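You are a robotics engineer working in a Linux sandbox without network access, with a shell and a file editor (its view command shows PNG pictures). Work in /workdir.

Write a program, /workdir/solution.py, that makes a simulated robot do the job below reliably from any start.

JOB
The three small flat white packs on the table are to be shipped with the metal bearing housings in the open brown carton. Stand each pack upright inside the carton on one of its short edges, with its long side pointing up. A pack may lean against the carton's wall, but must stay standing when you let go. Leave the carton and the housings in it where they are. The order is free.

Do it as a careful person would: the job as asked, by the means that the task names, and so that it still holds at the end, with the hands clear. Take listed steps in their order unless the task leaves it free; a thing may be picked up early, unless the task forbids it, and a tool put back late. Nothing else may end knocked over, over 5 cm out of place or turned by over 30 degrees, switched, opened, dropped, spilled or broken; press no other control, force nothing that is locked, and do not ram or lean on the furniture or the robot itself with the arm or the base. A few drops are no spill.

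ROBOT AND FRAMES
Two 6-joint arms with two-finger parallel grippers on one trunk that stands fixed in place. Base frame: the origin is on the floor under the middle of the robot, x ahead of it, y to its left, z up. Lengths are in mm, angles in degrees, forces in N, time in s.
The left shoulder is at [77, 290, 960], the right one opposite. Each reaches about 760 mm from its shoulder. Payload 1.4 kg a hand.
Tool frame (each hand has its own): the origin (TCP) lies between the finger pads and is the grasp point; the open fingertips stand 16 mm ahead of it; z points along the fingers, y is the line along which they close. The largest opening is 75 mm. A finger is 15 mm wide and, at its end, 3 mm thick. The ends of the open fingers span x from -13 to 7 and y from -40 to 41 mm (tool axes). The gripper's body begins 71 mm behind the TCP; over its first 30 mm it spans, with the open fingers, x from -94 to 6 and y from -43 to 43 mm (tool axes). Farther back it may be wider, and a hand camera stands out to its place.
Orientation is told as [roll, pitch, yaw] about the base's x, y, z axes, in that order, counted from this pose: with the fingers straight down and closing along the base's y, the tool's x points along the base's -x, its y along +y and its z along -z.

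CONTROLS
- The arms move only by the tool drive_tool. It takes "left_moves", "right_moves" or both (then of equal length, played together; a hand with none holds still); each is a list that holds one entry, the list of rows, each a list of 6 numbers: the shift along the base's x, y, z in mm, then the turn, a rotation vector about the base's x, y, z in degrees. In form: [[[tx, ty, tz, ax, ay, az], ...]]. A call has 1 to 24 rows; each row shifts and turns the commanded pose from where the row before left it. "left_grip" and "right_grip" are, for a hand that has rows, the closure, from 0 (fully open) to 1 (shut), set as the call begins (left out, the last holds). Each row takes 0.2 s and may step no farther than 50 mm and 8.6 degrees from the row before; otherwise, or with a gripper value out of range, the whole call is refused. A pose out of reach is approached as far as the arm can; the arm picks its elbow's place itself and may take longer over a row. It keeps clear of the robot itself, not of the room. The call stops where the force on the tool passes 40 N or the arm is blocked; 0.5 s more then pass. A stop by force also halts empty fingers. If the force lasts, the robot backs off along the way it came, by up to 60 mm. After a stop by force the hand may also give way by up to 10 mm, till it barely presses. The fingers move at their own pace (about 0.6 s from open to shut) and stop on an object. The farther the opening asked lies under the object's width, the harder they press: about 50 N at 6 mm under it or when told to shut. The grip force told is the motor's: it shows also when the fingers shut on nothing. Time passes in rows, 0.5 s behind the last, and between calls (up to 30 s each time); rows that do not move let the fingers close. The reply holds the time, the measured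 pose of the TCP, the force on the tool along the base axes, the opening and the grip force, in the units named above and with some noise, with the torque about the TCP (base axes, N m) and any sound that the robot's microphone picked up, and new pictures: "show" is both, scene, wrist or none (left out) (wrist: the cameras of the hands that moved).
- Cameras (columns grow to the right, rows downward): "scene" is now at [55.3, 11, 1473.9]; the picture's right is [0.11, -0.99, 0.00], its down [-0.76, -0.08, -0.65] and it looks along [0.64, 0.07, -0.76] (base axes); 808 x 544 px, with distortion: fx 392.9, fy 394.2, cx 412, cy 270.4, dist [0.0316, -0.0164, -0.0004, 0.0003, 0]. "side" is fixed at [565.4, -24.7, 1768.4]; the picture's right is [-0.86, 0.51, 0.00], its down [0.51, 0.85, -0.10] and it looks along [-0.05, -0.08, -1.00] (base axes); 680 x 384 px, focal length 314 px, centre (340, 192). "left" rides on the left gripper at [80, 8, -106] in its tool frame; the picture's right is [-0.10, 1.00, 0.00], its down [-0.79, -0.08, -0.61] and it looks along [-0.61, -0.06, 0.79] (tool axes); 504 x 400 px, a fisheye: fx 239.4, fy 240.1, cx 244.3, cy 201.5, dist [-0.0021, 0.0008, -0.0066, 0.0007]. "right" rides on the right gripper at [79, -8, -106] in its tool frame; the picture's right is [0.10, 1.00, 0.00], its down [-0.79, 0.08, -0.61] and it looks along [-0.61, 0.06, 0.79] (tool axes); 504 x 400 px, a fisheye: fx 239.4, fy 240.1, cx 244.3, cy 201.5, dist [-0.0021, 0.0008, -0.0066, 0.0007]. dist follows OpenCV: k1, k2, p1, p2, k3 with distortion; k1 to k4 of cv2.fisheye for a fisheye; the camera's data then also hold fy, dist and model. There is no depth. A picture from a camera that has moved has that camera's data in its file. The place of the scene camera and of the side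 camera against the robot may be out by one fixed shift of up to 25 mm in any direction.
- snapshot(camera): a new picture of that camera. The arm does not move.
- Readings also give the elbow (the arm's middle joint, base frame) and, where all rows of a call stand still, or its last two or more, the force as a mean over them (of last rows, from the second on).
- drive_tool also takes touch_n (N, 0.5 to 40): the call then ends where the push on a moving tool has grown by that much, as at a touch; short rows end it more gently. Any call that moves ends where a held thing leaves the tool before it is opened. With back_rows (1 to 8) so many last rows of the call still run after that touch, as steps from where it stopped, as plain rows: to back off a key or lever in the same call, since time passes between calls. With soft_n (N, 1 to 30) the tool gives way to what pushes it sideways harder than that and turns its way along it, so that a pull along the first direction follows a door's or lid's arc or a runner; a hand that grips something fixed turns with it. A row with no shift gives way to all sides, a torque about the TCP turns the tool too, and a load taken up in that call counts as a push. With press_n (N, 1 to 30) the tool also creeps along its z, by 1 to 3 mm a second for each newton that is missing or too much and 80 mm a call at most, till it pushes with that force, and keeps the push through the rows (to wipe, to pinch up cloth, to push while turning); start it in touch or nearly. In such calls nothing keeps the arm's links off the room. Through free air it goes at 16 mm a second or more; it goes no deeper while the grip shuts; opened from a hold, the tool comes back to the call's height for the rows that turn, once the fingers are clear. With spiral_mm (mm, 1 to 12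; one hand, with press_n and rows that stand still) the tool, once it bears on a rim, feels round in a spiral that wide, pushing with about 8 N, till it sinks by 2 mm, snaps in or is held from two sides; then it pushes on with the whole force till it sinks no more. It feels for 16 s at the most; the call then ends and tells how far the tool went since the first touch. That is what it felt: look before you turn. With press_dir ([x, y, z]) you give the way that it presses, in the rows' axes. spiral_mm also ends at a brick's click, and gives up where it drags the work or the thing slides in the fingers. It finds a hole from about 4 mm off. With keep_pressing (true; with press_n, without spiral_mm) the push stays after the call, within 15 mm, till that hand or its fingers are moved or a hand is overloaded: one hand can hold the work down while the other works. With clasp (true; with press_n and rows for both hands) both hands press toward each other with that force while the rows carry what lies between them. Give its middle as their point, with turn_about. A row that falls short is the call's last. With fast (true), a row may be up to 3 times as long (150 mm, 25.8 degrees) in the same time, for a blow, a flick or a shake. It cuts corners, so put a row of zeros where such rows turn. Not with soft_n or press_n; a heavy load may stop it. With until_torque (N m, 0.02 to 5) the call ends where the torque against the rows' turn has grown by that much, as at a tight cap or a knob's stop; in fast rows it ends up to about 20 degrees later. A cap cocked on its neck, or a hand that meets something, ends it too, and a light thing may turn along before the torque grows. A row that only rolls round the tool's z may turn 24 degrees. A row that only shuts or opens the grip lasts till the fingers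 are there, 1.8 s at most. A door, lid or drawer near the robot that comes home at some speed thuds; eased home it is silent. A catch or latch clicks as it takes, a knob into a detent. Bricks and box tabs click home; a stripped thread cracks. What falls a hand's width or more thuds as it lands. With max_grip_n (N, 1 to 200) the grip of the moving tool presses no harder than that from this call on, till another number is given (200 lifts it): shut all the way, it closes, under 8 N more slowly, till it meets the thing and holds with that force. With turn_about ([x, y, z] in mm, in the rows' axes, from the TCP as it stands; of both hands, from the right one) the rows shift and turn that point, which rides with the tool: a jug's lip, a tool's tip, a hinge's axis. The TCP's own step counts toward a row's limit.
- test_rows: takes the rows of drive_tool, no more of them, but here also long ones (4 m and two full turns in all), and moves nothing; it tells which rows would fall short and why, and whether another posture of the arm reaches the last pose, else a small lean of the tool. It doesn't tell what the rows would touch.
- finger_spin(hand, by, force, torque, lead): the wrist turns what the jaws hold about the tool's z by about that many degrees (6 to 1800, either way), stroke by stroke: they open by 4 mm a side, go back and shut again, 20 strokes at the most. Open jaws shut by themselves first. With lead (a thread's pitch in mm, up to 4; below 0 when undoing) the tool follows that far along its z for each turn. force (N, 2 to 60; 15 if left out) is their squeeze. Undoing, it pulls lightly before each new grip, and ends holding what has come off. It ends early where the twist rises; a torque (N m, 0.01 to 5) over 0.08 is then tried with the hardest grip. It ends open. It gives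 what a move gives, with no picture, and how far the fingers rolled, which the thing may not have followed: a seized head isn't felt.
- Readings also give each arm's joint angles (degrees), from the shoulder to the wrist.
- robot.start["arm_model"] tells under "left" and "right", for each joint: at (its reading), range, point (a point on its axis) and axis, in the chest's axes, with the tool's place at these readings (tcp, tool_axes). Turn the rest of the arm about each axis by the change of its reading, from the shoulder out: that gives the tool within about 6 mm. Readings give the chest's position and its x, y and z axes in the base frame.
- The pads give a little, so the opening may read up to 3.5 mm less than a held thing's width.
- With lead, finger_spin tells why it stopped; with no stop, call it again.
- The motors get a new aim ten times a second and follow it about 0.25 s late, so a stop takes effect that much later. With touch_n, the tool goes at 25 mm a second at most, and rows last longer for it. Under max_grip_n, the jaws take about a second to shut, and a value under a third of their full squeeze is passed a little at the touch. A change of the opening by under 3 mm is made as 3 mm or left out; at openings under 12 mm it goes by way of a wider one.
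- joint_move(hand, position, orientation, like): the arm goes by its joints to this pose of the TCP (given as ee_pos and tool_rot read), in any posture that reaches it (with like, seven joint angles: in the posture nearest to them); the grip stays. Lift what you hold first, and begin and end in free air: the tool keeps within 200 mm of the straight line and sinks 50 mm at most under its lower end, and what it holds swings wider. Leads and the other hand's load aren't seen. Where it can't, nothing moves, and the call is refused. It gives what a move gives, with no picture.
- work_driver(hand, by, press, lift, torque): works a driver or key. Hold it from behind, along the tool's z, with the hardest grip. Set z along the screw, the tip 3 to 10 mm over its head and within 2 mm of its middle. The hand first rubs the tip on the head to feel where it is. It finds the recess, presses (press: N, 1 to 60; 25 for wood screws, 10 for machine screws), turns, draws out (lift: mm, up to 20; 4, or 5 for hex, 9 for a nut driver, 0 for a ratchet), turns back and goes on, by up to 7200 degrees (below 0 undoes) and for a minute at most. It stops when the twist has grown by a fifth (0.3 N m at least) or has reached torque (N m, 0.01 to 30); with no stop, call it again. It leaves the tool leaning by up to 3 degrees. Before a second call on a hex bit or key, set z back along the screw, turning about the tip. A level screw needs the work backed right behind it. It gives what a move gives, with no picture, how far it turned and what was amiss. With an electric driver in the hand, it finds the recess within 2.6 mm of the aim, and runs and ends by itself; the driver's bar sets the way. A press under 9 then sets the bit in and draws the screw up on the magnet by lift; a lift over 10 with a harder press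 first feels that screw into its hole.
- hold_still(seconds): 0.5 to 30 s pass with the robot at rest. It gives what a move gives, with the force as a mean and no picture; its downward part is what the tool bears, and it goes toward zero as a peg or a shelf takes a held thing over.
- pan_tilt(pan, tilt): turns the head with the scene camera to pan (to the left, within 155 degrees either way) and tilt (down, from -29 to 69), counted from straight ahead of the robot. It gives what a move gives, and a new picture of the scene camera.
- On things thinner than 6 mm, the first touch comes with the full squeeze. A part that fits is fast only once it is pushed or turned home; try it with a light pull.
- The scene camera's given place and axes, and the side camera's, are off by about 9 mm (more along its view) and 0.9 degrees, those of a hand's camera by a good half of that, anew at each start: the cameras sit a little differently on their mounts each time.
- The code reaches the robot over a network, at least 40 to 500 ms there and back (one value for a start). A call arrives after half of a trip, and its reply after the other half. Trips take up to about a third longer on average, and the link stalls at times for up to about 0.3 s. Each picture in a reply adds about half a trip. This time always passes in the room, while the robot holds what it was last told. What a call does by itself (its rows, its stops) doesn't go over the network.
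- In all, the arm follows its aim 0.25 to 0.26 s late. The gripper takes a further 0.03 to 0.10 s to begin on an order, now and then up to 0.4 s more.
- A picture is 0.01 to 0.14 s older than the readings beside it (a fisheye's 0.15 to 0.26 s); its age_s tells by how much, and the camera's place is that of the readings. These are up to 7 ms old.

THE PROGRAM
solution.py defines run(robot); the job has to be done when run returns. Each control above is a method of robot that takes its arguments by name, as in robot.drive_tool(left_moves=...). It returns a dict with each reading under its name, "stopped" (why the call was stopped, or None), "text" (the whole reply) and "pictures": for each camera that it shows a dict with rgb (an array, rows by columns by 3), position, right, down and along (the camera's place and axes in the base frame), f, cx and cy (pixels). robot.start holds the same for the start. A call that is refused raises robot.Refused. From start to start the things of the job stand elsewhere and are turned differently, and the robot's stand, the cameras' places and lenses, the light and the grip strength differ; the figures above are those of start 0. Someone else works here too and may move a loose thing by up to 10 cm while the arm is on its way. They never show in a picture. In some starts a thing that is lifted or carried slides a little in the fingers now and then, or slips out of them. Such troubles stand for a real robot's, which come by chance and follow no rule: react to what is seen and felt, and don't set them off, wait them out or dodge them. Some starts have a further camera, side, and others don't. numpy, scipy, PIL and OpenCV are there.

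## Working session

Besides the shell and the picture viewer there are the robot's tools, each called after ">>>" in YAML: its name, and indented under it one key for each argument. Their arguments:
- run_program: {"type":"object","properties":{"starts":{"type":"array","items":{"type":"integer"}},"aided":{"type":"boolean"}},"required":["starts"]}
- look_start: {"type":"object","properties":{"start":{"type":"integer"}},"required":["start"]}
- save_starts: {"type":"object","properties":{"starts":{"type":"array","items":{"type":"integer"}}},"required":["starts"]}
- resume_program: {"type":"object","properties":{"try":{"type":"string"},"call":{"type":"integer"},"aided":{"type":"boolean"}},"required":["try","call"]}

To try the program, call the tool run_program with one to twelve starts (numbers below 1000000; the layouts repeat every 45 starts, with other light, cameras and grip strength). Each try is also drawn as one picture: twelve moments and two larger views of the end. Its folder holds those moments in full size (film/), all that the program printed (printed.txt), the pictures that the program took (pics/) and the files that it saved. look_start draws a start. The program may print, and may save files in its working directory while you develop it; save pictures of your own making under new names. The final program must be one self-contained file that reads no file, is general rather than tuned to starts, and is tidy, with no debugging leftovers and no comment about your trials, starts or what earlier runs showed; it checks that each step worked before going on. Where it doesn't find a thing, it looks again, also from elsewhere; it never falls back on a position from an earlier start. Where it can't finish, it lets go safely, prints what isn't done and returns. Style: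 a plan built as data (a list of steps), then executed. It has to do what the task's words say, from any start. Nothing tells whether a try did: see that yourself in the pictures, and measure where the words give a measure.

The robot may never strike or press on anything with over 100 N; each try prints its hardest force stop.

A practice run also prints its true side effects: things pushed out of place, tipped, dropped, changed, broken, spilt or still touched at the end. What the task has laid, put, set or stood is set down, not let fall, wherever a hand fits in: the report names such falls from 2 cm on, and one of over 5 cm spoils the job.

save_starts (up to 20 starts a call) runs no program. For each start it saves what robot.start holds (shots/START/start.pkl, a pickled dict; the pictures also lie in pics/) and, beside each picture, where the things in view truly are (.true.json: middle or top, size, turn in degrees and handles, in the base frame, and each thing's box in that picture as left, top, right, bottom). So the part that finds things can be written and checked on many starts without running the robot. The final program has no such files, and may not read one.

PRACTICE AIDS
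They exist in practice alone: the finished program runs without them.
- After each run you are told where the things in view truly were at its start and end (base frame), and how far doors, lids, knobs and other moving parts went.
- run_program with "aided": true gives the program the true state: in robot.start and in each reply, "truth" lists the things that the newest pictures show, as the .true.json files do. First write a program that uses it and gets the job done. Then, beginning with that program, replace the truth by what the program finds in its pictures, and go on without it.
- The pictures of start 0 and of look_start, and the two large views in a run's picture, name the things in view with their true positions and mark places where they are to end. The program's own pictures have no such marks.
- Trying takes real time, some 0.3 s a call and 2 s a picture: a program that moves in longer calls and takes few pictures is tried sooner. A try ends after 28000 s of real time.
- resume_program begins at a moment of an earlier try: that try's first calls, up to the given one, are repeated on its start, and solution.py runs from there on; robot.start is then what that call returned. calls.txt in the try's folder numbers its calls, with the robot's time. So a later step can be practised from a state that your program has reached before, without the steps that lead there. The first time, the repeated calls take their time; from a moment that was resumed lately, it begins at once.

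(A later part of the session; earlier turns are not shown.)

View /workdir/runs/016_start17/film.png

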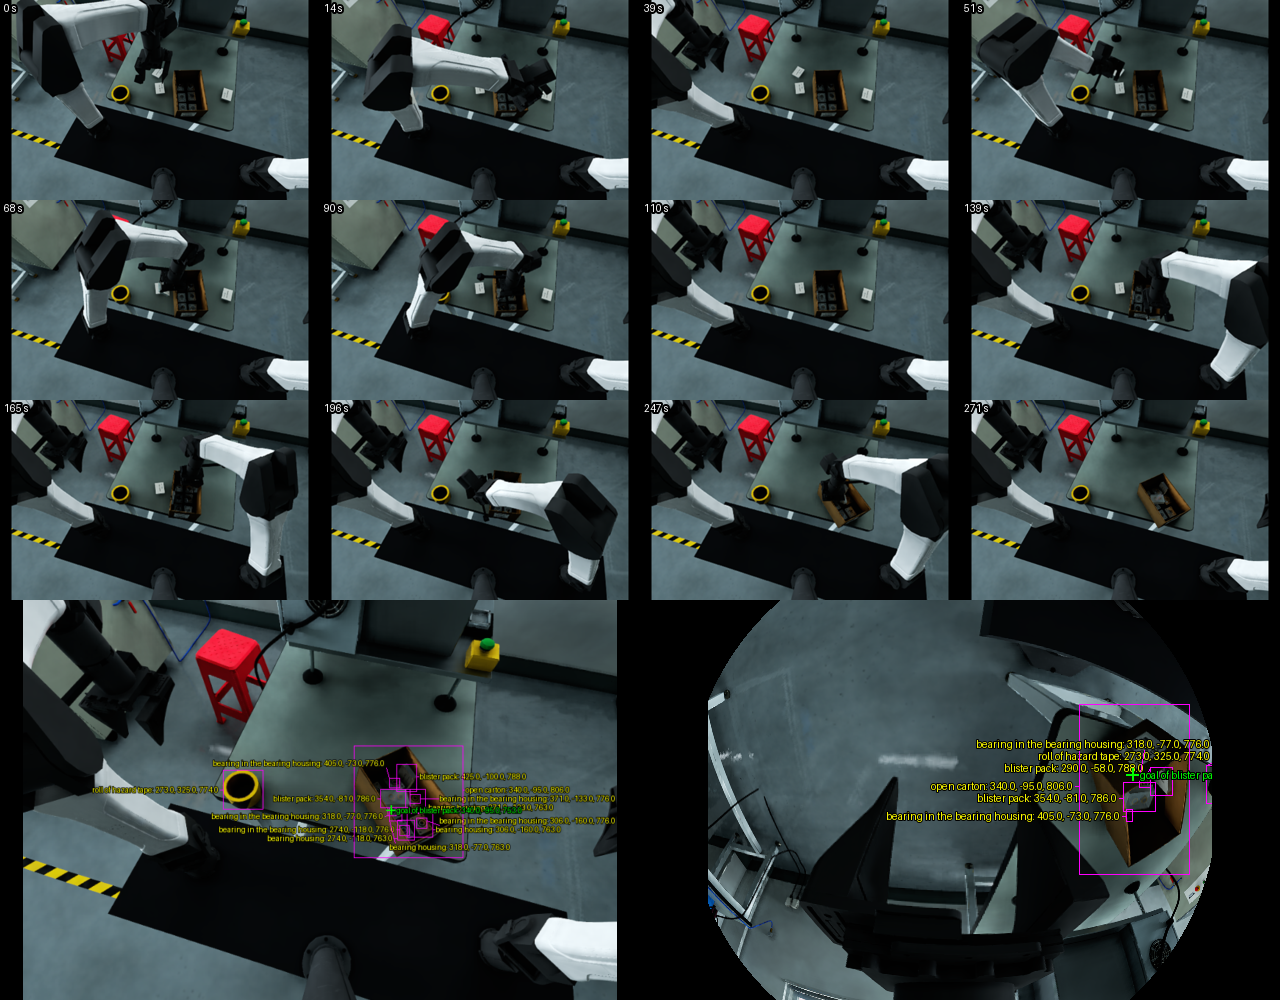

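```bash
cd /workdir && ls && wc -l lib/* && cat mk.sh && cat exp/k2.py
```

```text
dev.py
exp
feas.py
g1.py
g2.py
g3.py
gam.py
kin0.py
layouts.py
lib
mk.sh
mont.py
pics
runs
shots
showlog.py
sl.py
solution.py
src
start0
summ.py
summ.txt
summ2.py
t1.py
t10.py
t11.py
t12.py
t13.py
t14.py
t15.py
t16.py
t2.py
t3.py
t4.py
t4b.py
t5.py
t6.py
t7.py
t8.py
t9.py
t_card.py
t_ik.py
v
  146 lib/a_geom.py
  141 lib/b_cam.py
  179 lib/c_find.py
   54 lib/d_belief.py
  152 lib/e_arm.py
   86 lib/f_see.py
   81 lib/g_room.py
  258 lib/h_plan.py
  287 lib/i_job.py
   89 lib/j_run.py
 1473 total
#!/bin/bash
cd /workdir; if [ "$1" = final ]; then cat lib/[a-j]_*.py > solution.py; else cat lib/[a-j]_*.py exp/k2.py > solution.py; fi; python -c "import ast;ast.parse(open('solution.py').read())"; wc -l solution.py


import pickle,sys,traceback,builtins
np.set_printoptions(precision=1,suppress=True,linewidth=200)
LOG=[]; OUT=[]; JOB=[]; SHORT=[]
def print(*a,**k): OUT.append(' '.join(str(x) for x in a))
class Spy:
    def __init__(s,robot): s.r=robot; s.start=robot.start; s.shot=None; s.t=0; s.n=0; s.truth={}
    def __getattr__(s,n):
        f=getattr(s.r,n)
        if n=='Refused': return f
        def g(**k):
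            r=f(**k); s.n+=1; s.t=r.get('time_s',s.t)
            if r.get('pictures'): s.shot=r
            if n=='drive_tool':
                tx=r['text']
                odd=[l for l in tx.split('\n') if not l.startswith(('left_','right_','time_s','chest','head pan'))and l.strip()]
                if odd: print('    TEXT',s.n,' | '.join(odd)[:260])
            return r
        return g
def truth_text(robot,at):
    tr=robot.shot.get('truth') if robot.shot else None
    if not tr: return ''
    for t in tr:
        if t['name']=='open carton': robot.truth['c']=t
    ps=[t for t in tr if t['name']=='blister pack']
    if not ps or 'c' not in robot.truth: return ''
    c=robot.truth['c']; Ct=on_table(*c['centre'][:2],c['yaw']); j=JOB[0]
    if abs((heading(j.carton)-c['yaw']+180)%360-180)>90: Ct=Ct@turn(Z,180)
    p=min(ps,key=lambda t:np.linalg.norm(np.array(t['centre'])-at))
    return f" TRUE(c) {place(inv(Ct)@shift(p['centre']))} yaw {(p['yaw']-heading(Ct)+180)%360-180:.0f} tilt {p['tilt']}"
def wrap(name,after):
    f=globals()[name]
    def g(*a,**k):
        r=f(*a,**k); after(r,*a); return r
    globals()[name]=g
def entry(eye,tag):
    j=JOB[0]; B=j.belief
    e=dict(tag=tag,pic=eye.robot.shot['pictures'][getattr(eye,'hand','scene')],truth=eye.robot.shot.get('truth'),cam=eye.camera(),carton=j.carton if 'carton' in B.slots else None,standing=list(j.standing))
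    if hasattr(eye,'hand'): e.update(tool=eye.tool(),opening=eye.opening,mount=eye.mount(),held=eye.held,hand=eye.hand)
    if LOG and LOG[-1]['pic'] is e['pic']: e['tag']=LOG[-1]['tag']+' '+tag if tag not in LOG[-1]['tag'] else LOG[-1]['tag']; LOG[-1]={**LOG[-1],**e}
    else: LOG.append(e)
    return LOG[-1]
def a_carton(r,eye,view,*a):
    entry(eye,'c'); print(f"  [{len(LOG)-1}] carton {r:.2f} {a} {eye.belief.of('carton')}"+(truth_text(eye.robot,place(eye.tool())) if hasattr(eye,'hand') and (eye.held is not None or JOB[0].standing) else ''))
def a_pack(r,arm,view,*a):
    e=entry(arm,'p'); e['pack']=pack_pose(arm.belief); print(f"  [{len(LOG)-1}] pack {r:.2f} {arm.belief.of('pack')} est(c) {place(inv(JOB[0].carton)@e['pack'])}"+truth_text(arm.robot,place(e['pack'])))
def a_held(r,arm,view,*a):
    entry(arm,'h'); print(f"  [{len(LOG)-1}] held {r[1]:.2f} swing {swing_of(a[0]):.0f}->{swing_of(r[0]):.1f} pinch {place(inv(r[0])@PAD)} est(c) {place(inv(JOB[0].carton)@arm.tool()@r[0])}")
wrap('see_carton',a_carton); wrap('see_pack',a_pack); wrap('see_held',a_held)
wrap('see_fingertips',lambda r,arm:print('  tips',r,arm.belief.of(arm.errors[3])))
wrap('find_housings',lambda r,*a:print('  housings',[tuple(int(v) for v in x) for x in r]))
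for nm in ('plan_pivot','plan_handover'): wrap(nm,lambda r,*a,nm=nm:print('  ',nm,r and {k:(round(float(v),1) if np.ndim(v)==0 else place(v)) for k,v in vars(r).items()}))
_settle=Arm.settle
def settle(s,pose,*a,**k):
    n=s.robot.n; r=_settle(s,pose,*a,**k); fn=sys._getframe(1).f_code.co_name
    if fn!='travel' or r>8: print(f"    {fn} #{s.robot.n} t{s.robot.t} n{s.robot.n-n} off {step_between(pose,s.tool())[:3]} F {s.force} w {s.opening}"+(f" est(c) {place(inv(JOB[0].carton)@s.tool()@s.held)}" if s.held is not None else ''))
    return r
Arm.settle=settle
def execute(plan):
    for step in plan:
        print(f"#{JOB[0].head.robot.n} t{JOB[0].head.robot.t}",step.what,*[({k:(round(float(v),1) if k!='hand' else str(v)) for k,v in vars(a).items()} if hasattr(a,'cost') else a) for a in step.arguments])
        step.action(*step.arguments)
_init=Job.__init__
def init(s,robot): JOB.append(s); _init(s,robot)
Job.__init__=init
_run=run
def run(robot):
    try: _run(Spy(robot))
    except Exception: print(traceback.format_exc()); print('trouble: CRASH')
    finally:
        pickle.dump(LOG,open('log.pkl','wb')); open('log.txt','w').write('\n'.join(OUT)+'\n')
        builtins.print('\n'.join(l[:110] for l in OUT if l.lower().startswith(('trouble','not done','done'))))
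```

```bash
cd /workdir && cat lib/a_geom.py lib/b_cam.py lib/c_find.py
```

```text
import collections
import functools
import itertools
import math
import types

import cv2
import numpy as np
from scipy.spatial.transform import Rotation

# ----------------------------------------------------------------------------- the things (mm)

TABLE = 750.0                            # height of the table top
PACK = np.array([70.0, 50.0, 16.0])      # a white card on top of a clear blister
CARTON = np.array([224.0, 144.0, 112.0])
RIM = TABLE + CARTON[2]
FLOOR = TABLE + 3.0                      # the carton's floor
WALL = 3.0
HOUSING = np.array([50.0, 40.0, 20.0])
PLATE = 11.0                             # height of a housing's base plate over the table

# ----------------------------------------------------------------------------- poses (4 x 4)

X, Y, Z = np.eye(3)


def unit(v):
    return v / np.maximum(np.linalg.norm(v, axis=-1, keepdims=True), 1e-9)


def shift(v):
    v = np.asarray(v, float)
    pose = np.tile(np.eye(4), v.shape[:-1] + (1, 1))
    pose[..., :3, 3] = v
    return pose


def turn(axis, degrees=1.0):
    v = np.radians(np.asarray(degrees, float))[..., None] * np.asarray(axis, float)
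    angle = np.linalg.norm(v, axis=-1)[..., None, None]
    cross = np.zeros(v.shape[:-1] + (4, 4))
    cross[..., [2, 0, 1], [1, 2, 0]], cross[..., [1, 2, 0], [2, 0, 1]] = v, -v
    return np.eye(4) + np.sinc(angle / np.pi) * cross + np.sinc(angle / 2 / np.pi) ** 2 / 2 * cross @ cross


def vector(x, y, z):
    return np.stack(np.broadcast_arrays(x, y, z), -1)


def place(pose):
    return pose[..., :3, 3]


def distance(a, b):
    return np.linalg.norm(place(a) - place(b), axis=-1)


def heading(pose):
    return math.degrees(math.atan2(pose[1, 0], pose[0, 0]))


def carry(pose, points):
    return np.asarray(points, float) @ np.swapaxes(pose[..., :3, :3], -1, -2) + pose[..., None, :3, 3]


def step_between(a, b):
    """Shift and rotation vector, in the base's axes, that lead from pose a to pose b."""
    return np.r_[place(b) - place(a), np.degrees(Rotation.from_matrix(b[:3, :3] @ a[:3, :3].T).as_rotvec())]


def stepped(pose, step):
    out = turn(step[3:]) @ pose
    out[:3, 3] = place(pose) + step[:3]
    return out


def with_slope(function, x, among=None):
    """A function's value at x and its derivatives there."""
    value = function(x)
    slope = np.zeros((len(value), len(x)))
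    for i in range(len(x)) if among is None else among:
        slope[:, i] = (function(x + 0.02 * (np.arange(len(x)) == i)) - value) / 0.02
    return value, slope


def on_table(x, y, yaw, height=0.0):
    return shift(vector(x, y, TABLE + height)) @ turn(Z, yaw)


inv = np.linalg.inv
DOWN = turn(Y, 180)

# ----------------------------------------------------------------------------- the arms' reach

SIDE = {"left": 1.0, "right": -1.0}
OTHER = {"left": "right", "right": "left"}
UPPER_ARM, FOREARM, FOREARM_BEND = 264.0, math.hypot(245.0, 60.0), math.degrees(math.atan2(60.0, 245.0))


def shoulder(hand):
    return np.array([60.0, 300.0 * SIDE[hand], 960.0])


def joints(hand, pose):
    """The six joint angles for tool poses, and how far they stay from the arm's limits."""
    x, z = pose[..., :3, 0], pose[..., :3, 2]
    wrist = place(pose) - 166.3 * z - 44.0 * x - shoulder(hand)
    swing = np.arctan2(wrist[..., 1], wrist[..., 0])
    c, s = np.cos(swing), np.sin(swing)
    lean = np.arcsin(np.clip(z[..., 1] * c - z[..., 0] * s, -1, 1))
    pitch = np.arctan2(z[..., 0] * c + z[..., 1] * s, -z[..., 2])
    x_out, x_side = x[..., 0] * c + x[..., 1] * s, x[..., 1] * c - x[..., 0] * s
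    roll = np.arctan2((x_out * np.sin(pitch) - x[..., 2] * np.cos(pitch)) * np.sin(lean) - x_side * np.cos(lean),
                      -x_out * np.cos(pitch) - x[..., 2] * np.sin(pitch))
    out = np.hypot(wrist[..., 0], wrist[..., 1]) - 20.0 - 74.0 * np.sin(pitch)
    up = wrist[..., 2] + 74.0 * np.cos(pitch)
    span = np.hypot(out, up)
    bend = np.arccos(np.clip((span ** 2 - UPPER_ARM ** 2 - FOREARM ** 2) / (2 * UPPER_ARM * FOREARM), -1, 1))
    q2 = np.degrees(np.arctan2(out, up) - np.arctan2(FOREARM * np.sin(bend), UPPER_ARM + FOREARM * np.cos(bend)))
    q3 = np.degrees(bend) + FOREARM_BEND
    swing, lean, pitch, roll = np.degrees([swing, lean, pitch, roll])
    q4 = 180.0 - pitch - q2 - q3
    side = SIDE[hand]
    margin = np.minimum.reduce([(UPPER_ARM + FOREARM - span) / 2, 88 - abs(q4), 88 - abs(lean), 118 - abs(roll),
                                175 - q3, 118 - q2, q2 + 88])
    return np.stack([-side * swing, q2, q3, q4, 90 + side * lean, side * roll], -1), margin


def bearing(hand, pose):
    """The direction in which a place lies from the shoulder."""
    way = place(pose) - shoulder(hand)
    return np.degrees(np.arctan2(way[..., 1], way[..., 0]))


def reach(hand, pose):
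    return joints(hand, pose)[1]


def tool_pose(hand, q):
    """The tool's pose for joint angles."""
    q1, q2, q3, q4, q5, q6 = np.moveaxis(np.asarray(q, float), -1, 0)
    side = SIDE[hand]
    return (shift(shoulder(hand)) @ turn(Z, -side * q1) @ shift(20 * X) @ turn(Y, q2) @ shift(UPPER_ARM * Z)
            @ turn(Y, q3) @ shift([-60, 0, 245]) @ turn(Y, q4) @ shift(74 * Z) @ turn(X, side * (90 - q5))
            @ turn(Z, -side * q6) @ shift([44, 0, 166.3]))


# ----------------------------------------------------------------------------- pictures

EDGE_NOISE = 1.5                         # pixels; neighbouring dots of an edge err together


class View:
    """A picture with its lens and the pose that its camera reports."""

    def __init__(self, picture):
        self.rgb = picture["rgb"].astype(np.float32)
        u, _, vt = np.linalg.svd(np.column_stack([picture["right"], picture["down"], picture["along"]]))
        self.pose = shift(picture["position"])
        self.pose[:3, :3] = u @ vt
        self.focal = np.array([picture["f"], picture.get("fy", picture["f"])], float)
        self.centre = np.array([picture["cx"], picture["cy"]], float)
        self.dist = np.array(picture.get("dist", np.zeros(5)), float)
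        self.fisheye = picture.get("model") == "fisheye"
        self.clear = np.ones(self.rgb.shape[:2], np.uint8)
        if self.fisheye:
            rows, columns = np.indices(self.clear.shape)
            self.clear[np.hypot(columns - self.centre[0], rows - self.centre[1]) > 1.03 * self.focal[0]] = 0
        self.clear[:2], self.clear[-2:], self.clear[:, :2], self.clear[:, -2:] = 0, 0, 0, 0
        soft = cv2.GaussianBlur(self.rgb, (0, 0), 0.7)
        self.white = soft.min(2)
        self.brown = 25 * (np.log(soft[..., 0] + 8) - 1.3 * np.log(soft[..., 2] + 8))
        self.card_layers = (self.white ** 3 / 255 ** 2, self.white)
        self.carton_layers = (self.brown, 0.25 * soft[..., 0] - soft[..., 2])

    def pixels(self, points):
        """Where points given in the camera's own frame show in the picture."""
        k, flat, depth = self.dist, points[..., :2], points[..., 2:]
        if self.fisheye:
            r = np.linalg.norm(flat, axis=-1, keepdims=True) + 1e-9
            t = np.arctan2(r, depth)
            return flat / r * t * np.polyval([k[3], k[2], k[1], k[0], 1], t * t) * self.focal + self.centre
        x, y = np.moveaxis(np.clip(flat / np.maximum(depth, 1.0), -2, 2), -1, 0)
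        r2 = x * x + y * y
        gain = np.polyval([k[4], k[1], k[0], 1], r2)
        return np.stack([x * gain + 2 * k[2] * x * y + k[3] * (r2 + 2 * x * x),
                         y * gain + 2 * k[3] * x * y + k[2] * (r2 + 2 * y * y)], -1) * self.focal + self.centre

    def project(self, points):
        return self.pixels((np.asarray(points, float) - place(self.pose)) @ self.pose[:3, :3])

    def rays(self, pixels):
        """Unit directions, in the base's axes, in which pixels look."""
        want = (np.asarray(pixels, float) - self.centre) / self.focal
        m = want.copy()
        for _ in range(6):
            r = np.linalg.norm(m, axis=-1, keepdims=True) + 1e-9
            v = np.concatenate([m * np.sin(r) / r, np.cos(r)] if self.fisheye else [m, np.ones_like(r)], -1)
            m += want - (self.pixels(100 * v) - self.centre) / self.focal
        return unit(v) @ self.pose[:3, :3].T

    def on_level(self, pixels, height):
        v = self.rays(pixels)
        return place(self.pose) + v * ((height - self.pose[2, 3]) / np.minimum(v[..., 2:], -1e-3))

    def hide(self, points, margin=4):
        """Takes what a convex body covers out of the usable part of the picture."""
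        hull = cv2.convexHull(np.round(self.project(points)).astype(np.int32))
        cv2.fillConvexPoly(self.clear, hull, 0)
        cv2.polylines(self.clear, [hull], True, 0, 2 * margin + 1)


def sample(image, pixels, how=cv2.INTER_LINEAR):
    flat = np.asarray(pixels, np.float32).reshape(-1, 2)
    padded = np.resize(flat, (len(flat) // 1000 + 1, 1000, 2))
    values = cv2.remap(image, padded[..., 0], padded[..., 1], how, borderMode=cv2.BORDER_CONSTANT)
    return values.ravel()[:len(flat)].reshape(np.shape(pixels)[:-1])


def dotted(lines, spacing, inset=2.0):
    """Points along lines, each with the line's direction and the way out of the body that it bounds."""
    dots = []
    for a, b, outward in lines:
        length = np.linalg.norm(b - a)
        dots += [(a + (b - a) * s / length, (b - a) / length, outward)
                 for s in np.linspace(inset, length - inset, max(2, int(length / spacing)))]
    return np.moveaxis(np.array(dots), 1, 0)


def card_edges(spacing=3.0):
    half, top = PACK / 2, PACK[2] / 2 * Z
    return dotted([(top + s * half * a - half * b, top + s * half * a + half * b, s * a)
                   for a, b in ((X, Y), (Y, X)) for s in (1, -1)], spacing)


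def box_outline(half, eye, spacing):
    """The edges that bound a box about the origin as it is seen from the eye."""
    lines = []
    for (a, b, c), s, t in itertools.product(((X, Y, Z), (Y, Z, X), (Z, X, Y)), (1, -1), (1, -1)):
        sees_a, sees_b = s * eye @ a > half @ a, t * eye @ b > half @ b
        if sees_a != sees_b:
            middle = half * (s * a + t * b)
            lines.append((middle - half * c, middle + half * c, t * b if sees_a else s * a))
    return dotted(lines, spacing)


Fit = collections.namedtuple("Fit", "pose miss share")


def fit_edges(view, layers, edges, guess, doubt, reaches):
    """Moves a body's pose, in the camera's frame, till its edges lie where the picture falls off outward.

    The first of `layers` picks the edge and the second places it. `doubt` is the covariance of the
    step from `guess` to the true pose. The result holds the pose, a function that weighs any pose
    against the edges found, and the share of the outline that fits."""
    points, along, outward = edges
    dots, firmness, step = np.arange(len(points)), inv(doubt), np.zeros(6)
    for far in reaches:
        pose = stepped(guess, step)
        at = view.pixels(carry(pose, points))
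        tangent = unit(view.pixels(carry(pose, points + along)) - at)
        normal = tangent[:, ::-1] * [1, -1]
        normal *= np.sign(((view.pixels(carry(pose, points + outward)) - at) * normal).sum(1))[:, None]
        offsets = np.arange(-far - 1, far + 1.01, 0.5)
        line = at[:, None] + offsets[:, None] * normal[:, None]
        profiles = [sum(sample(layer, line + k * tangent[:, None]) for k in (-1, 0, 1)) / 3 for layer in layers]
        merit, fall = [profile[:, :-2] - profile[:, 2:] for profile in profiles]
        usable = sample(view.clear, line, cv2.INTER_NEAREST) > 0
        i = (merit * usable[:, :-2] * usable[:, 2:])[:, 1:-1].argmax(1) + 1
        for way in (1, 1, 1, -1, -1):
            i = np.clip(i + way * (fall[dots, i + way] > fall[dots, i]), 1, fall.shape[1] - 2)
        before, peak, after = fall[dots, i - 1], fall[dots, i], fall[dots, i + 1]
        found = offsets[i + 1] + np.clip((before - after) / np.minimum(before - 2 * peak + after, -1e-3), -2, 2) / 4
        visible = usable[:, len(offsets) // 2]
        good = visible & usable[dots, i] & usable[dots, i + 2] & (peak > 2.0)

        def miss(pose):
            return ((view.pixels(carry(pose, points)) - at) * normal).sum(1) - found

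        for _ in range(4):
            r, slope = with_slope(lambda s: miss(stepped(guess, s)), step)
            weight = good / (1 + (r / max(0.6, far / 5)) ** 2) / EDGE_NOISE ** 2
            step = step - np.linalg.solve(slope.T * weight @ slope + firmness, slope.T * weight @ r + firmness @ step)
    pose = stepped(guess, step)
    fits = good & (abs(miss(pose)) < 1.3)
    return Fit(pose, lambda pose: miss(pose) * fits / EDGE_NOISE, fits.sum() / max(visible.sum(), 0.3 * len(dots)))


# ----------------------------------------------------------------------------- finding the things


def finger_points(opening, side):
    """Corners of one finger in the tool's frame."""
    corners = [(7, 0, 16), (7, 3, 16), (-8, 0, 16), (-8, 3, 16), (7, 0, -64), (7, 25, -47), (7, 25, -64),
               (-62, 0, -36), (-93, 0, -47), (-93, 25, -47), (-93, 25, -64), (-93, 0, -64)]
    return (np.array(corners, float) + opening / 2 * Y) * [1, side, 1]


def filled(points, steps=5):
    """The points with further ones between them, so that a lens bends their hull."""
    share = np.linspace(0, 1, steps)[:, None, None, None]
    return (points[:, None] * share + points[None] * (1 - share)).reshape(-1, 3)


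def box_corners(half):
    return np.array(list(itertools.product((-1, 1), repeat=3))) * half


def hide_gripper(view, tool, opening):
    for side in (1, -1):
        view.hide(carry(tool, filled(finger_points(opening, side))))
    view.hide(carry(tool, filled(box_corners([50, 55, 35]) + [-44, 0, -81])))


def carton_middle(carton):
    return carton @ shift(CARTON[2] / 2 * Z)


def carton_outline(view, carton, spacing):
    return box_outline(CARTON / 2, place(inv(carton_middle(carton)) @ view.pose), spacing)


def search_carton(view, near, radius, yaws, step=7.0):
    """The pose within `radius` of `near` at which the carton's outline fits the picture best."""
    grid = np.arange(-radius, radius + 1, step)
    moves = np.array([(x, y, 0) for x in grid for y in grid if math.hypot(x, y) <= radius])
    best = (-np.inf, None)
    for yaw in yaws:
        guess = on_table(*near[:2], yaw)
        points, _, outward = carton_outline(view, guess, 14.0)
        at = carry(carton_middle(guess), points)[None] + moves[:, None]
        across = step * outward @ guess[:3, :3].T
        inside, outside = view.project(at - across), view.project(at + across)
        usable = sample(view.clear, inside, cv2.INTER_NEAREST) * sample(view.clear, outside, cv2.INTER_NEAREST)
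        contrast = np.clip(sample(view.brown, inside) - sample(view.brown, outside), -20, 20)
        score = (contrast * usable).sum(1) / np.maximum(usable.sum(1), 0.6 * len(points))
        if score.max() > best[0]:
            best = (score.max(), shift(moves[score.argmax()]) @ guess)
    return best


def find_fingertip(view, behind, tool, opening, side):
    """A fingertip's place in the tool's frame and the pixel at which it shows, or None.

    `behind` is the same view with the fingers out of the way."""
    wedge = (np.array([(7, 0, 16), (7, 2.5, 16), (-8, 0, 16), (-30, 0, -6), (7, 10, -12)]) + opening / 2 * Y)
    wedge[:, 1] *= side
    at = view.project(carry(tool, wedge))
    size, search = 23, 24
    column, row = np.round(at[0]).astype(int) - [size // 2, size // 3]
    shape = np.zeros((8 * size, 8 * size), np.float32)
    cv2.fillConvexPoly(shape, cv2.convexHull(np.round((at - [column, row] + 0.5) * 8).astype(np.int32)), 1.0)
    shape = cv2.GaussianBlur(cv2.resize(shape, (size, size), interpolation=cv2.INTER_AREA), (0, 0), 1.0)
    window = np.s_[row - search:row + search + size, column - search:column + search + size]
    cover = np.clip(3.0 * (behind.white[window] - view.white[window]) / (behind.white[window] + 15), 0, 1)
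    match = cv2.resize(cv2.matchTemplate(cover, shape, cv2.TM_CCOEFF_NORMED), None, fx=5, fy=5,
                       interpolation=cv2.INTER_CUBIC)
    _, quality, _, best = cv2.minMaxLoc(match)
    return (wedge[0], at[0] + (np.array(best) - 2) / 5 - search) if quality > 0.75 else None


def find_cards(view):
    """Poses of the packs that lie flat in a picture, the likeliest first."""
    found = []
    for level in range(235, 55, -12):
        bright = ((view.white > level) & (view.clear > 0)).astype(np.uint8)
        for contour in cv2.findContours(bright, cv2.RETR_LIST, cv2.CHAIN_APPROX_NONE)[0]:
            if not 80 < cv2.contourArea(contour) < 40000 or view.rays(contour[::8, 0])[:, 2].max() > -0.15:
                continue
            rim = view.on_level(contour[:, 0], TABLE + PACK[2])[:, :2].astype(np.float32)
            middle, sides, yaw = cv2.minAreaRect(rim)
            error = max(*abs(np.sort(sides) / PACK[1::-1] - 1), 1 - cv2.contourArea(rim) / max(np.prod(sides), 1))
            if error < 0.24:
                found.append((error, on_table(*middle, yaw + 90 * (sides[0] < sides[1]), PACK[2] / 2)))
    cards = []
    for _, card in sorted(found, key=lambda f: f[0]):
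        if all(distance(card, other) > 35 for other in cards):
            cards.append(card)
    return cards



def blobs(mask, least):
    """The outlines of a mask's patches, the largest first."""
    mask = cv2.morphologyEx(mask.astype(np.uint8), cv2.MORPH_CLOSE, np.ones((5, 5), np.uint8))
    contours = cv2.findContours(mask, cv2.RETR_EXTERNAL, cv2.CHAIN_APPROX_NONE)[0]
    return [c[:, 0] for c in sorted(contours, key=cv2.contourArea, reverse=True) if cv2.contourArea(c) > least]


def within_reach(point):
    return point[0] > 120 and math.hypot(*point[:2]) < 950


def find_carton(view):
    """The carton's pose, from the brown patch that its outline fits best, or None."""
    red, green, blue = np.moveaxis(cv2.GaussianBlur(view.rgb, (0, 0), 1.2), -1, 0)
    brown = (red > 1.15 * green + 2) & (green > 1.2 * blue + 1) & (red < 3 * green)
    middles = [view.on_level(cv2.minAreaRect(blob)[0], TABLE + CARTON[2] / 2) for blob in blobs(brown, 200)]
    found = [search_carton(view, middle, 84, np.arange(0, 180, 6)) for middle in middles[:4] if within_reach(middle)]
    score, carton = max(found, key=lambda f: f[0], default=(0, None))
    return carton if score > 5 else None


def find_rolls(view):
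    """Places and radii of the yellow rolls of tape."""
    red, green, blue = np.moveaxis(view.rgb, -1, 0)
    yellow = (np.minimum(red, green) - blue > 35) & (green > 2 * blue) & (red < 1.5 * green) & (view.clear > 0)
    circles = [cv2.minAreaRect(view.on_level(blob, TABLE + 30)[:, :2].astype(np.float32)) for blob in blobs(yellow, 150)]
    return [(middle, np.clip(min(sides) / 2, 48, 70)) for middle, sides, _ in circles if within_reach(middle)]


def find_housings(view, carton):
    """Middles, in the carton's frame, of the housings whose plates show against its dark floor."""
    half = (CARTON[:2] / 2 - WALL).astype(int)
    points = vector(*np.mgrid[-half[0]:half[0] + 1, -half[1]:half[1] + 1], PLATE)
    light = np.log(sample(cv2.GaussianBlur(view.rgb.mean(2), (0, 0), 0.7), view.project(carry(carton, points))) + 5)
    shown = shows(view, view.pose, carton, carry(carton, points.reshape(-1, 3))).reshape(light.shape)
    x, y = abs(np.mgrid[-30:31, -25:26]) - HOUSING[:2, None, None] / 2
    inner, outer = [((low < np.maximum(x, y)) & (np.maximum(x, y) <= high)) * 1.0 for low, high in ((-5, -1), (0, 4))]

    def ring_sum(image, ring):
        return cv2.filter2D(image * 1.0, -1, ring, borderType=cv2.BORDER_CONSTANT) / ring.sum()

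    seen = [ring_sum(shown, ring) for ring in (inner, outer)]
    score = ring_sum(light * shown, inner) / (seen[0] + 1e-6) - ring_sum(light * shown, outer) / (seen[1] + 1e-6)
    score *= np.minimum(*seen) > 0.7
    peaks = (score > 0.3) & (score >= cv2.dilate(score, np.ones((71, 61), np.uint8)))
    return list(points[peaks][:, :2])


def shows(view, cameras, carton, points):
    """Which points show from each camera pose: clear of the gripper, and not behind the carton's walls."""
    pixels = view.pixels(carry(inv(cameras), points))
    points, eye = carry(inv(carton), points), place(inv(carton) @ cameras)[..., None, :]
    at_rim = points + (eye - points) * (CARTON[2] - points[:, 2:]) / (eye[..., 2:] - points[:, 2:])
    inside = [(abs(p[..., :2]) < CARTON[:2] / 2 - WALL + 0.5).all(-1) for p in (points, at_rim)]
    return (sample(view.clear, pixels, cv2.INTER_NEAREST) > 0) & (inside[0] == inside[1])


class Table:
    """The table top: what lies between the things on it, and the even patch of that tint around them."""

    def __init__(self, view, things):
        self.outline = np.zeros((0, 2), np.float32)
        self.include(things)
        points = vector(*np.mgrid[100:950:5, -850:750:5], TABLE)
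        pixels = view.project(points)
        soft = np.log(cv2.GaussianBlur(view.rgb, (0, 0), 0.8) + 10)
        light, tint = sample(soft[..., 1], pixels), sample(soft[..., 1] - soft[..., 2], pixels)
        even = cv2.morphologyEx(light, cv2.MORPH_GRADIENT, np.ones((3, 3), np.uint8)) < 0.11
        even &= sample(view.clear, pixels, cv2.INTER_NEAREST) > 0
        near = even & (self.margin(shift(points)) > 0)
        tint = cv2.blur(tint, (3, 3))
        even &= abs(tint - np.median(tint[near] if near.any() else 0)) < 0.04
        patches = cv2.connectedComponents(cv2.erode(even.astype(np.uint8), np.ones((3, 3), np.uint8)))[1]
        touching = np.nonzero(np.bincount(patches[near], minlength=1)[1:] > 25)[0] + 1
        self.include(points[np.isin(patches, touching)])

    def include(self, points):
        """Adds points that are known to be on the table, and all between them."""
        self.outline = cv2.convexHull(np.vstack([self.outline, np.asarray(points)[:, :2]]).astype(np.float32))[:, 0]

    def margin(self, poses):
        """How far places lie within the table's edge."""
        inward = unit(np.roll(self.outline, -1, 0) - self.outline)[:, ::-1] * [-1, 1]
        return ((place(poses)[..., None, :2] - self.outline) * inward).sum(-1).min(-1)
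```

```bash
cd /workdir && cat lib/d_belief.py lib/e_arm.py lib/f_see.py lib/g_room.py
```

```text
# ----------------------------------------------------------------------------- what is known, and how well

WOBBLE = np.array([1.5, 1.5, 1.5, 0.3, 0.3, 0.3])
MID_POSTURE = np.array([25.0, 35.0, 70.0, 40.0, 90.0, 0.0])


class Belief:
    """A Kalman filter over the errors of both arms and their cameras and the places of things on the table."""

    def __init__(self):
        self.mean, self.cover, self.slots = np.zeros(0), np.zeros((0, 0)), {}

    def start(self, name, value, spread):
        if name not in self.slots:
            self.slots[name] = len(self.mean) + np.arange(len(spread))
            self.mean, self.cover = np.pad(self.mean, (0, len(spread))), np.pad(self.cover, (0, len(spread)))
        self.fade(name, 0.0, spread)
        self.mean[self.slots[name]] = value

    def fade(self, name, keep, spread):
        i = self.slots[name]
        self.mean[i] *= keep
        self.cover[i] *= keep
        self.cover[:, i] *= keep
        self.cover[i, i] += (1 - keep ** 2) * np.square(spread)

    def loosen(self, name, spread):
        self.cover[self.slots[name], self.slots[name]] += np.square(spread)

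    def of(self, name, state=None):
        return (self.mean if state is None else state)[self.slots[name]]

    def among(self, names):
        return np.concatenate([self.slots[name] for name in names])

    def doubt(self, pose_of, names):
        """A pose that follows from the state, with its covariance."""
        pose = pose_of(self.mean)
        slope = with_slope(lambda state: step_between(pose, pose_of(state)), self.mean, self.among(names))[1]
        return pose, slope @ self.cover @ slope.T

    def observe(self, miss, names, limit=np.inf):
        """Takes in residuals of unit noise, unless they would strain the state by more than `limit`."""
        state, firmness = self.mean, inv(self.cover)
        for _ in range(3):
            r, slope = with_slope(miss, state, self.among(names))
            cover = inv(firmness + slope.T @ slope)
            state = state - cover @ (slope.T @ r + firmness @ (state - self.mean))
        if (state - self.mean) @ firmness @ (state - self.mean) > limit:
            return False
        self.mean, self.cover = state, (cover + cover.T) / 2
        return True



# ----------------------------------------------------------------------------- the arms and the head

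STICTION = np.array([0.24, 0.5, 0.36, 0.34, 0.36, 0.3])   # degrees by which a joint stays behind its command


class Trouble(Exception):
    """A step did not go as it should."""


def row_share(step):
    """How many full rows a step takes."""
    return max(np.linalg.norm(step[:3]) / 48, np.linalg.norm(step[3:]) / 8.3)


class Arm:
    """Moves one hand. Poses are true ones, save for `read` and `aim`, which are in the motors' terms."""

    def __init__(self, robot, hand, belief):
        self.robot, self.hand, self.belief = robot, hand, belief
        self.take(robot.start)
        self.aim = self.read
        self.held = None                 # the held pack's pose in the tool's frame
        self.way_out = []                # poses that lead back into free air
        self.oriented = self.knows_tips = False
        self.view = View(robot.start["pictures"][hand])
        self.lens = inv(self.read) @ self.view.pose
        self.errors = [(hand, name) for name in ("offsets", "gains", "wobble", "mount")]
        for name, spread in zip(self.errors, ([2.5] * 6, [0.015] * 6, WOBBLE, [4.5] * 3 + [0.5] * 3)):
            belief.start(name, 0.0, spread)

    def take(self, reply):
        self.read = shift(reply[self.hand + "_ee_pos"])
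        self.read[:3, :3] = Rotation.from_euler("xyz", reply[self.hand + "_tool_rot"], degrees=True).as_matrix()
        self.read = self.read @ DOWN
        self.opening = reply[self.hand + "_gripper_width"]
        self.force = np.array(reply[self.hand + "_contact_force"])
        self.reply = reply

    def angles(self, pose):
        return joints(self.hand, pose)[0]

    def joint_errors(self, q, state=None):
        offsets, gains = (self.belief.of(name, state) for name in self.errors[:2])
        return offsets + gains * (q - MID_POSTURE)

    def tool(self, state=None):
        """Where the tool truly is."""
        q = self.angles(self.read)
        told, true = tool_pose(self.hand, [q, q + self.joint_errors(q, state)])
        return stepped(true @ inv(told) @ self.read, self.belief.of(self.errors[2], state))

    def mount(self, state=None):
        """The camera's pose in the tool's frame."""
        return stepped(self.lens, self.belief.of(self.errors[3], state))

    def camera(self, state=None):
        return self.tool(state) @ self.mount(state)

    def angles_for(self, pose):
        """The joints' readings at which the tool is truly at a pose."""
        q = self.angles(stepped(pose, -self.belief.of(self.errors[2])))
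        return q - self.joint_errors(q - self.joint_errors(q))

    def drive(self, aims, pace=1.0, rest=1, grip=None, **options):
        """Leads the commanded pose through `aims`."""
        rows, last = [], self.aim
        for aim in aims:
            step = step_between(last, aim)
            count = max(1, math.ceil(row_share(step) / pace))
            rows += [(step / count).tolist()] * count
            last = aim
        rows += [[0.0] * 6] * rest
        if grip is not None:
            options[self.hand + "_grip"] = grip
        for i in range(0, len(rows), 24):
            before = self.read
            self.take(self.robot.drive_tool(**{self.hand + "_moves": [rows[i:i + 24]]}, **options))
            self.belief.fade(self.errors[2], math.exp(-row_share(step_between(before, self.read)) / 5), WOBBLE)
            self.aim = self.read
            if self.held is not None and ("left the tool" in self.reply["text"] or self.opening < PACK[1] - 8):
                self.held = None
                raise Trouble("the pack slipped out of the fingers")
            if self.reply["stopped"]:
                raise Trouble(f"the {self.hand} arm was stopped: {self.reply['stopped']}")
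            if "out of reach" in self.reply["text"]:
                return
        self.aim = last

    def glide(self, *poses, pace=0.5):
        """Goes straight through the poses, with each joint's command leading it by what it sticks."""
        q = self.angles(self.read)
        lead, aims = self.angles(self.aim) - q, []
        for goal in map(self.angles_for, poses):
            way = np.sign(goal - q) * (abs(goal - q) > 0.04)
            lead = np.where(way == 0, lead, way * np.clip(way * lead, STICTION, 3 * STICTION))
            aims.append(tool_pose(self.hand, goal + lead))
            q = goal
        self.drive(aims, pace)

    def swing(self, *poses, pace=1.0):
        """Goes through the poses with all joints turning evenly in between."""
        aims, last = [], self.aim
        for goal in map(self.angles_for, poses):
            start = self.angles(last)
            way = tool_pose(self.hand, np.linspace(start, goal + STICTION * np.sign(goal - start), 120))
            for pose, following in zip(way[:-1], way[1:]):
                if row_share(step_between(last, following)) > 0.98 * pace:
                    aims.append(pose)
                    last = pose
            last = way[-1]
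            aims.append(last)
        self.drive(aims)

    def settle(self, pose, within=1.3, tries=3):
        """Corrects the tool's pose, and tells how far off it stays."""
        for _ in range(tries):
            step = step_between(self.tool(), pose)
            if max(np.linalg.norm(step[:3]), np.linalg.norm(step[3:])) < within:
                break
            self.glide(stepped(self.tool(), 0.85 * step))
        return distance(self.tool(), pose)

    def open_to(self, opening):
        if abs(opening - self.opening) > 2:
            self.drive([], rest=4, grip=1 - opening / 75, max_grip_n=200)

    def look(self):
        self.view = View(self.robot.snapshot(camera=self.hand)["pictures"][self.hand])
        self.view.pose = self.camera()
        hide_gripper(self.view, self.tool(), self.opening)
        return self.view


class Head:
    """The scene camera, with the error of its given pose."""

    def __init__(self, robot, belief):
        self.robot, self.belief, self.errors = robot, belief, ["head"]
        belief.start("head", 0.0, [15.0] * 3 + [0.8] * 3)
        self.told = View(robot.start["pictures"]["scene"]).pose

    def camera(self, state=None):
        return stepped(self.told, self.belief.of("head", state))

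    def look(self, pan=None, tilt=None):
        reply = self.robot.snapshot(camera="scene") if pan is None else self.robot.pan_tilt(pan=pan, tilt=tilt)
        view = View(reply["pictures"]["scene"])
        self.told = view.pose
        view.pose = self.camera()
        return view

# ----------------------------------------------------------------------------- measuring with a hand's camera


def carton_pose(belief, state=None):
    return on_table(*belief.of("carton", state))


def pack_pose(belief, state=None):
    return on_table(*belief.of("pack", state), PACK[2] / 2)


def measure(arm, view, name, body_of, layers, edges, starts, least):
    """Fits a body's edges from each start, and takes the best fit into the belief if it is good enough."""
    def seen(state):
        return inv(arm.camera(state)) @ body_of(state)

    names = arm.errors + [name]
    doubt = arm.belief.doubt(seen, names)[1] + np.diag(np.square([0.5] * 3 + [0.1] * 3))
    fit = max((fit_edges(view, layers, edges, inv(view.pose) @ start, doubt, reaches) for start, reaches in starts),
              key=lambda fit: fit.share)
    taken = fit.share >= least and arm.belief.observe(lambda state: fit.miss(seen(state)), names, 40)
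    view.pose = arm.camera()
    return fit.share if taken else 0.0


def see_carton(arm, view, radius=0.0):
    """Measures the carton's outline, after a search of the given radius for it."""
    carton = carton_pose(arm.belief)
    starts = [(carton_middle(carton), (6, 4, 3))]
    if radius:
        yaws = heading(carton) + np.linspace(-1, 1, 9) * radius / 4
        carton = search_carton(view, place(carton), radius, yaws)[1]
        starts = [(carton_middle(carton), reaches) for reaches in ((14, 10, 6, 4, 3), (7, 7, 5, 4, 3))]
    return measure(arm, view, "carton", lambda state: carton_middle(carton_pose(arm.belief, state)),
                   view.carton_layers, carton_outline(view, carton, 5.0), starts, 0.7)


def see_fingertips(arm):
    """Learns where the camera sits against the fingertips, from a picture with them shut and one with them open."""
    arm.open_to(15)
    behind = arm.look()
    arm.open_to(75)
    view = arm.look()
    found = [find_fingertip(view, behind, arm.tool(), arm.opening, side) for side in (1, -1)]
    if any(tip is None for tip in found):
        return False
    tips, pixels = map(np.array, zip(*found))
    return arm.belief.observe(lambda state: (view.pixels(carry(inv(arm.mount(state)), tips)) - pixels).ravel() / 0.8,
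                              arm.errors[3:], 25)


def see_pack(arm, view, radius):
    """Measures the pack that is being worked on; it may have moved by up to `radius`."""
    belief = arm.belief
    pack = pack_pose(belief)
    cards = [card for card in find_cards(view) if distance(card, pack) < radius]
    if cards:
        card = min(cards, key=lambda card: distance(card, pack))
        yaw = heading(pack) + (heading(card) - heading(pack) + 90) % 180 - 90
        if distance(card, pack) > 8 or abs(yaw - heading(pack)) > 8:
            belief.start("pack", [*place(card)[:2], yaw], [20, 20, 10])
    belief.loosen("pack", [0.7, 0.7, 0.7])
    return measure(arm, view, "pack", lambda state: pack_pose(belief, state), view.card_layers, card_edges(),
                   [(pack_pose(belief), (7, 5, 3, 3))], 0.55)


PAD = shift(10 * Z)                      # where the pads pinch the pack, in the tool's frame


def swung(held, degrees):
    """A held pack's pose in the tool's frame after it has turned between the pads, toward the camera."""
    return PAD @ turn(Y, degrees) @ inv(PAD) @ held


def see_held(arm, view, held, slide=3.0, swing=5.0):
    """The held pack's pose in the tool's frame, and the share of its outline that shows there."""
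    def seen(x):
        return inv(arm.mount()) @ shift(x[:3]) @ turn(x[3:] * [1, 0, 1]) @ swung(held, x[4])

    guess = seen(np.zeros(6))
    slope = with_slope(lambda x: step_between(guess, seen(x)), np.zeros(6))[1]
    doubt = slope @ np.diag(np.square([slide, 1.5, slide, 1.5, swing, 1.5])) @ slope.T
    fit = fit_edges(view, view.card_layers, card_edges(), guess, doubt, (10, 7, 5, 3, 3))
    return arm.mount() @ fit.pose, fit.share



# ----------------------------------------------------------------------------- room for the hand

Block = collections.namedtuple("Block", "pose half rounding shell", defaults=(0.0, 0.0))


@functools.lru_cache
def hand_spheres(opening):
    """Centres and radii of spheres that cover the edges of the fingers, the gripper, its camera and the wrist."""
    corners = finger_points(opening, 1)
    edges = {(0, 4): 17, (1, 5): 14, (2, 7): 6, (3, 9): 9, (7, 8): 3, (9, 10): 2, (5, 9): 7, (6, 10): 7, (1, 3): 2}
    finger = np.concatenate([np.linspace(corners[a], corners[b], count) for (a, b), count in edges.items()])
    parts = [(finger, 0), (finger * [1, -1, 1], 0), (np.linspace((-94, -43, -64), (-94, 43, -64), 5), 0),
             (np.array(list(itertools.product((-94, -44, 6), (-43, 0, 43), (-76, -101)))), 0),
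             (np.linspace((-44, 0, -100), (-44, 0, -170), 4), 35), (np.linspace((0, 0, -116), (70, 0, -116), 5), 12),
             (np.array([(84, -6, -115), (84, 6, -115)]), 16)]
    return np.concatenate([p for p, _ in parts]), np.concatenate([np.full(len(p), float(r)) for p, r in parts])


def gap(poses, points, block):
    """Distance from a block of points that ride on the poses. A block may be rounded, or a shell with no top."""
    x, y, z = np.moveaxis(abs(carry(inv(block.pose) @ poses, points)) - block.half, -1, 0)
    flat = np.hypot(np.maximum(x, 0), np.maximum(y, 0)) + np.minimum(np.maximum(x, y), 0) - block.rounding
    if block.shell:
        flat = abs(flat + block.shell / 2) - block.shell / 2
    return np.hypot(np.maximum(flat, 0), np.maximum(z, 0)) + np.minimum(np.maximum(flat, z), 0)


def room(tools, opening, blocks):
    """The least distance between the hand and the blocks, for each tool pose."""
    centres, radii = hand_spheres(round(opening))
    return np.min([(gap(tools, centres, block) - radii).min(-1) for block in blocks], axis=0)


PACK_POINTS = np.array(list(itertools.product(np.linspace(-1, 1, 7), (-1, 0, 1), (-1, 1)))) * PACK / 2


def pack_room(packs, blocks):
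    return np.min([gap(packs, PACK_POINTS, block).min(-1) for block in blocks], axis=0)


def pack_block(pack):
    return Block(pack, PACK / 2)


def carton_block(carton, shell=0.0):
    return Block(carton_middle(carton), CARTON / 2, 0.0, shell)


TABLE_BLOCK = Block(shift([0, 0, TABLE / 2]), np.array([2000, 2000, TABLE / 2]))


class Choices(types.SimpleNamespace):
    """Candidates for a move: one array for each of its measures."""

    def __getitem__(self, which):
        return Choices(**{name: values[which] for name, values in vars(self).items()})

    def __len__(self):
        return len(next(iter(vars(self).values())))

    def times(self, **ranges):
        """Each candidate with every combination of further measures."""
        which, *grids = np.meshgrid(np.arange(len(self)), *ranges.values(), indexing="ij")
        return Choices(**{**vars(self[which.ravel()]), **{name: grid.ravel() for name, grid in zip(ranges, grids)}})

    def cheapest_of(self, group, count=1):
        """The cheapest few in each group."""
        order = np.lexsort((self.cost, group))
        return self[order[np.arange(len(order)) - np.searchsorted(group[order], group[order]) < count]]

    def in_order(self):
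        return [types.SimpleNamespace(**vars(self[i])) for i in np.argsort(self.cost)]

    def cheapest(self):
        return self[[self.cost.argmin()]].in_order()[0] if len(self) else None


def choices(**ranges):
    return Choices(cost=np.zeros(1)).times(**ranges)
```

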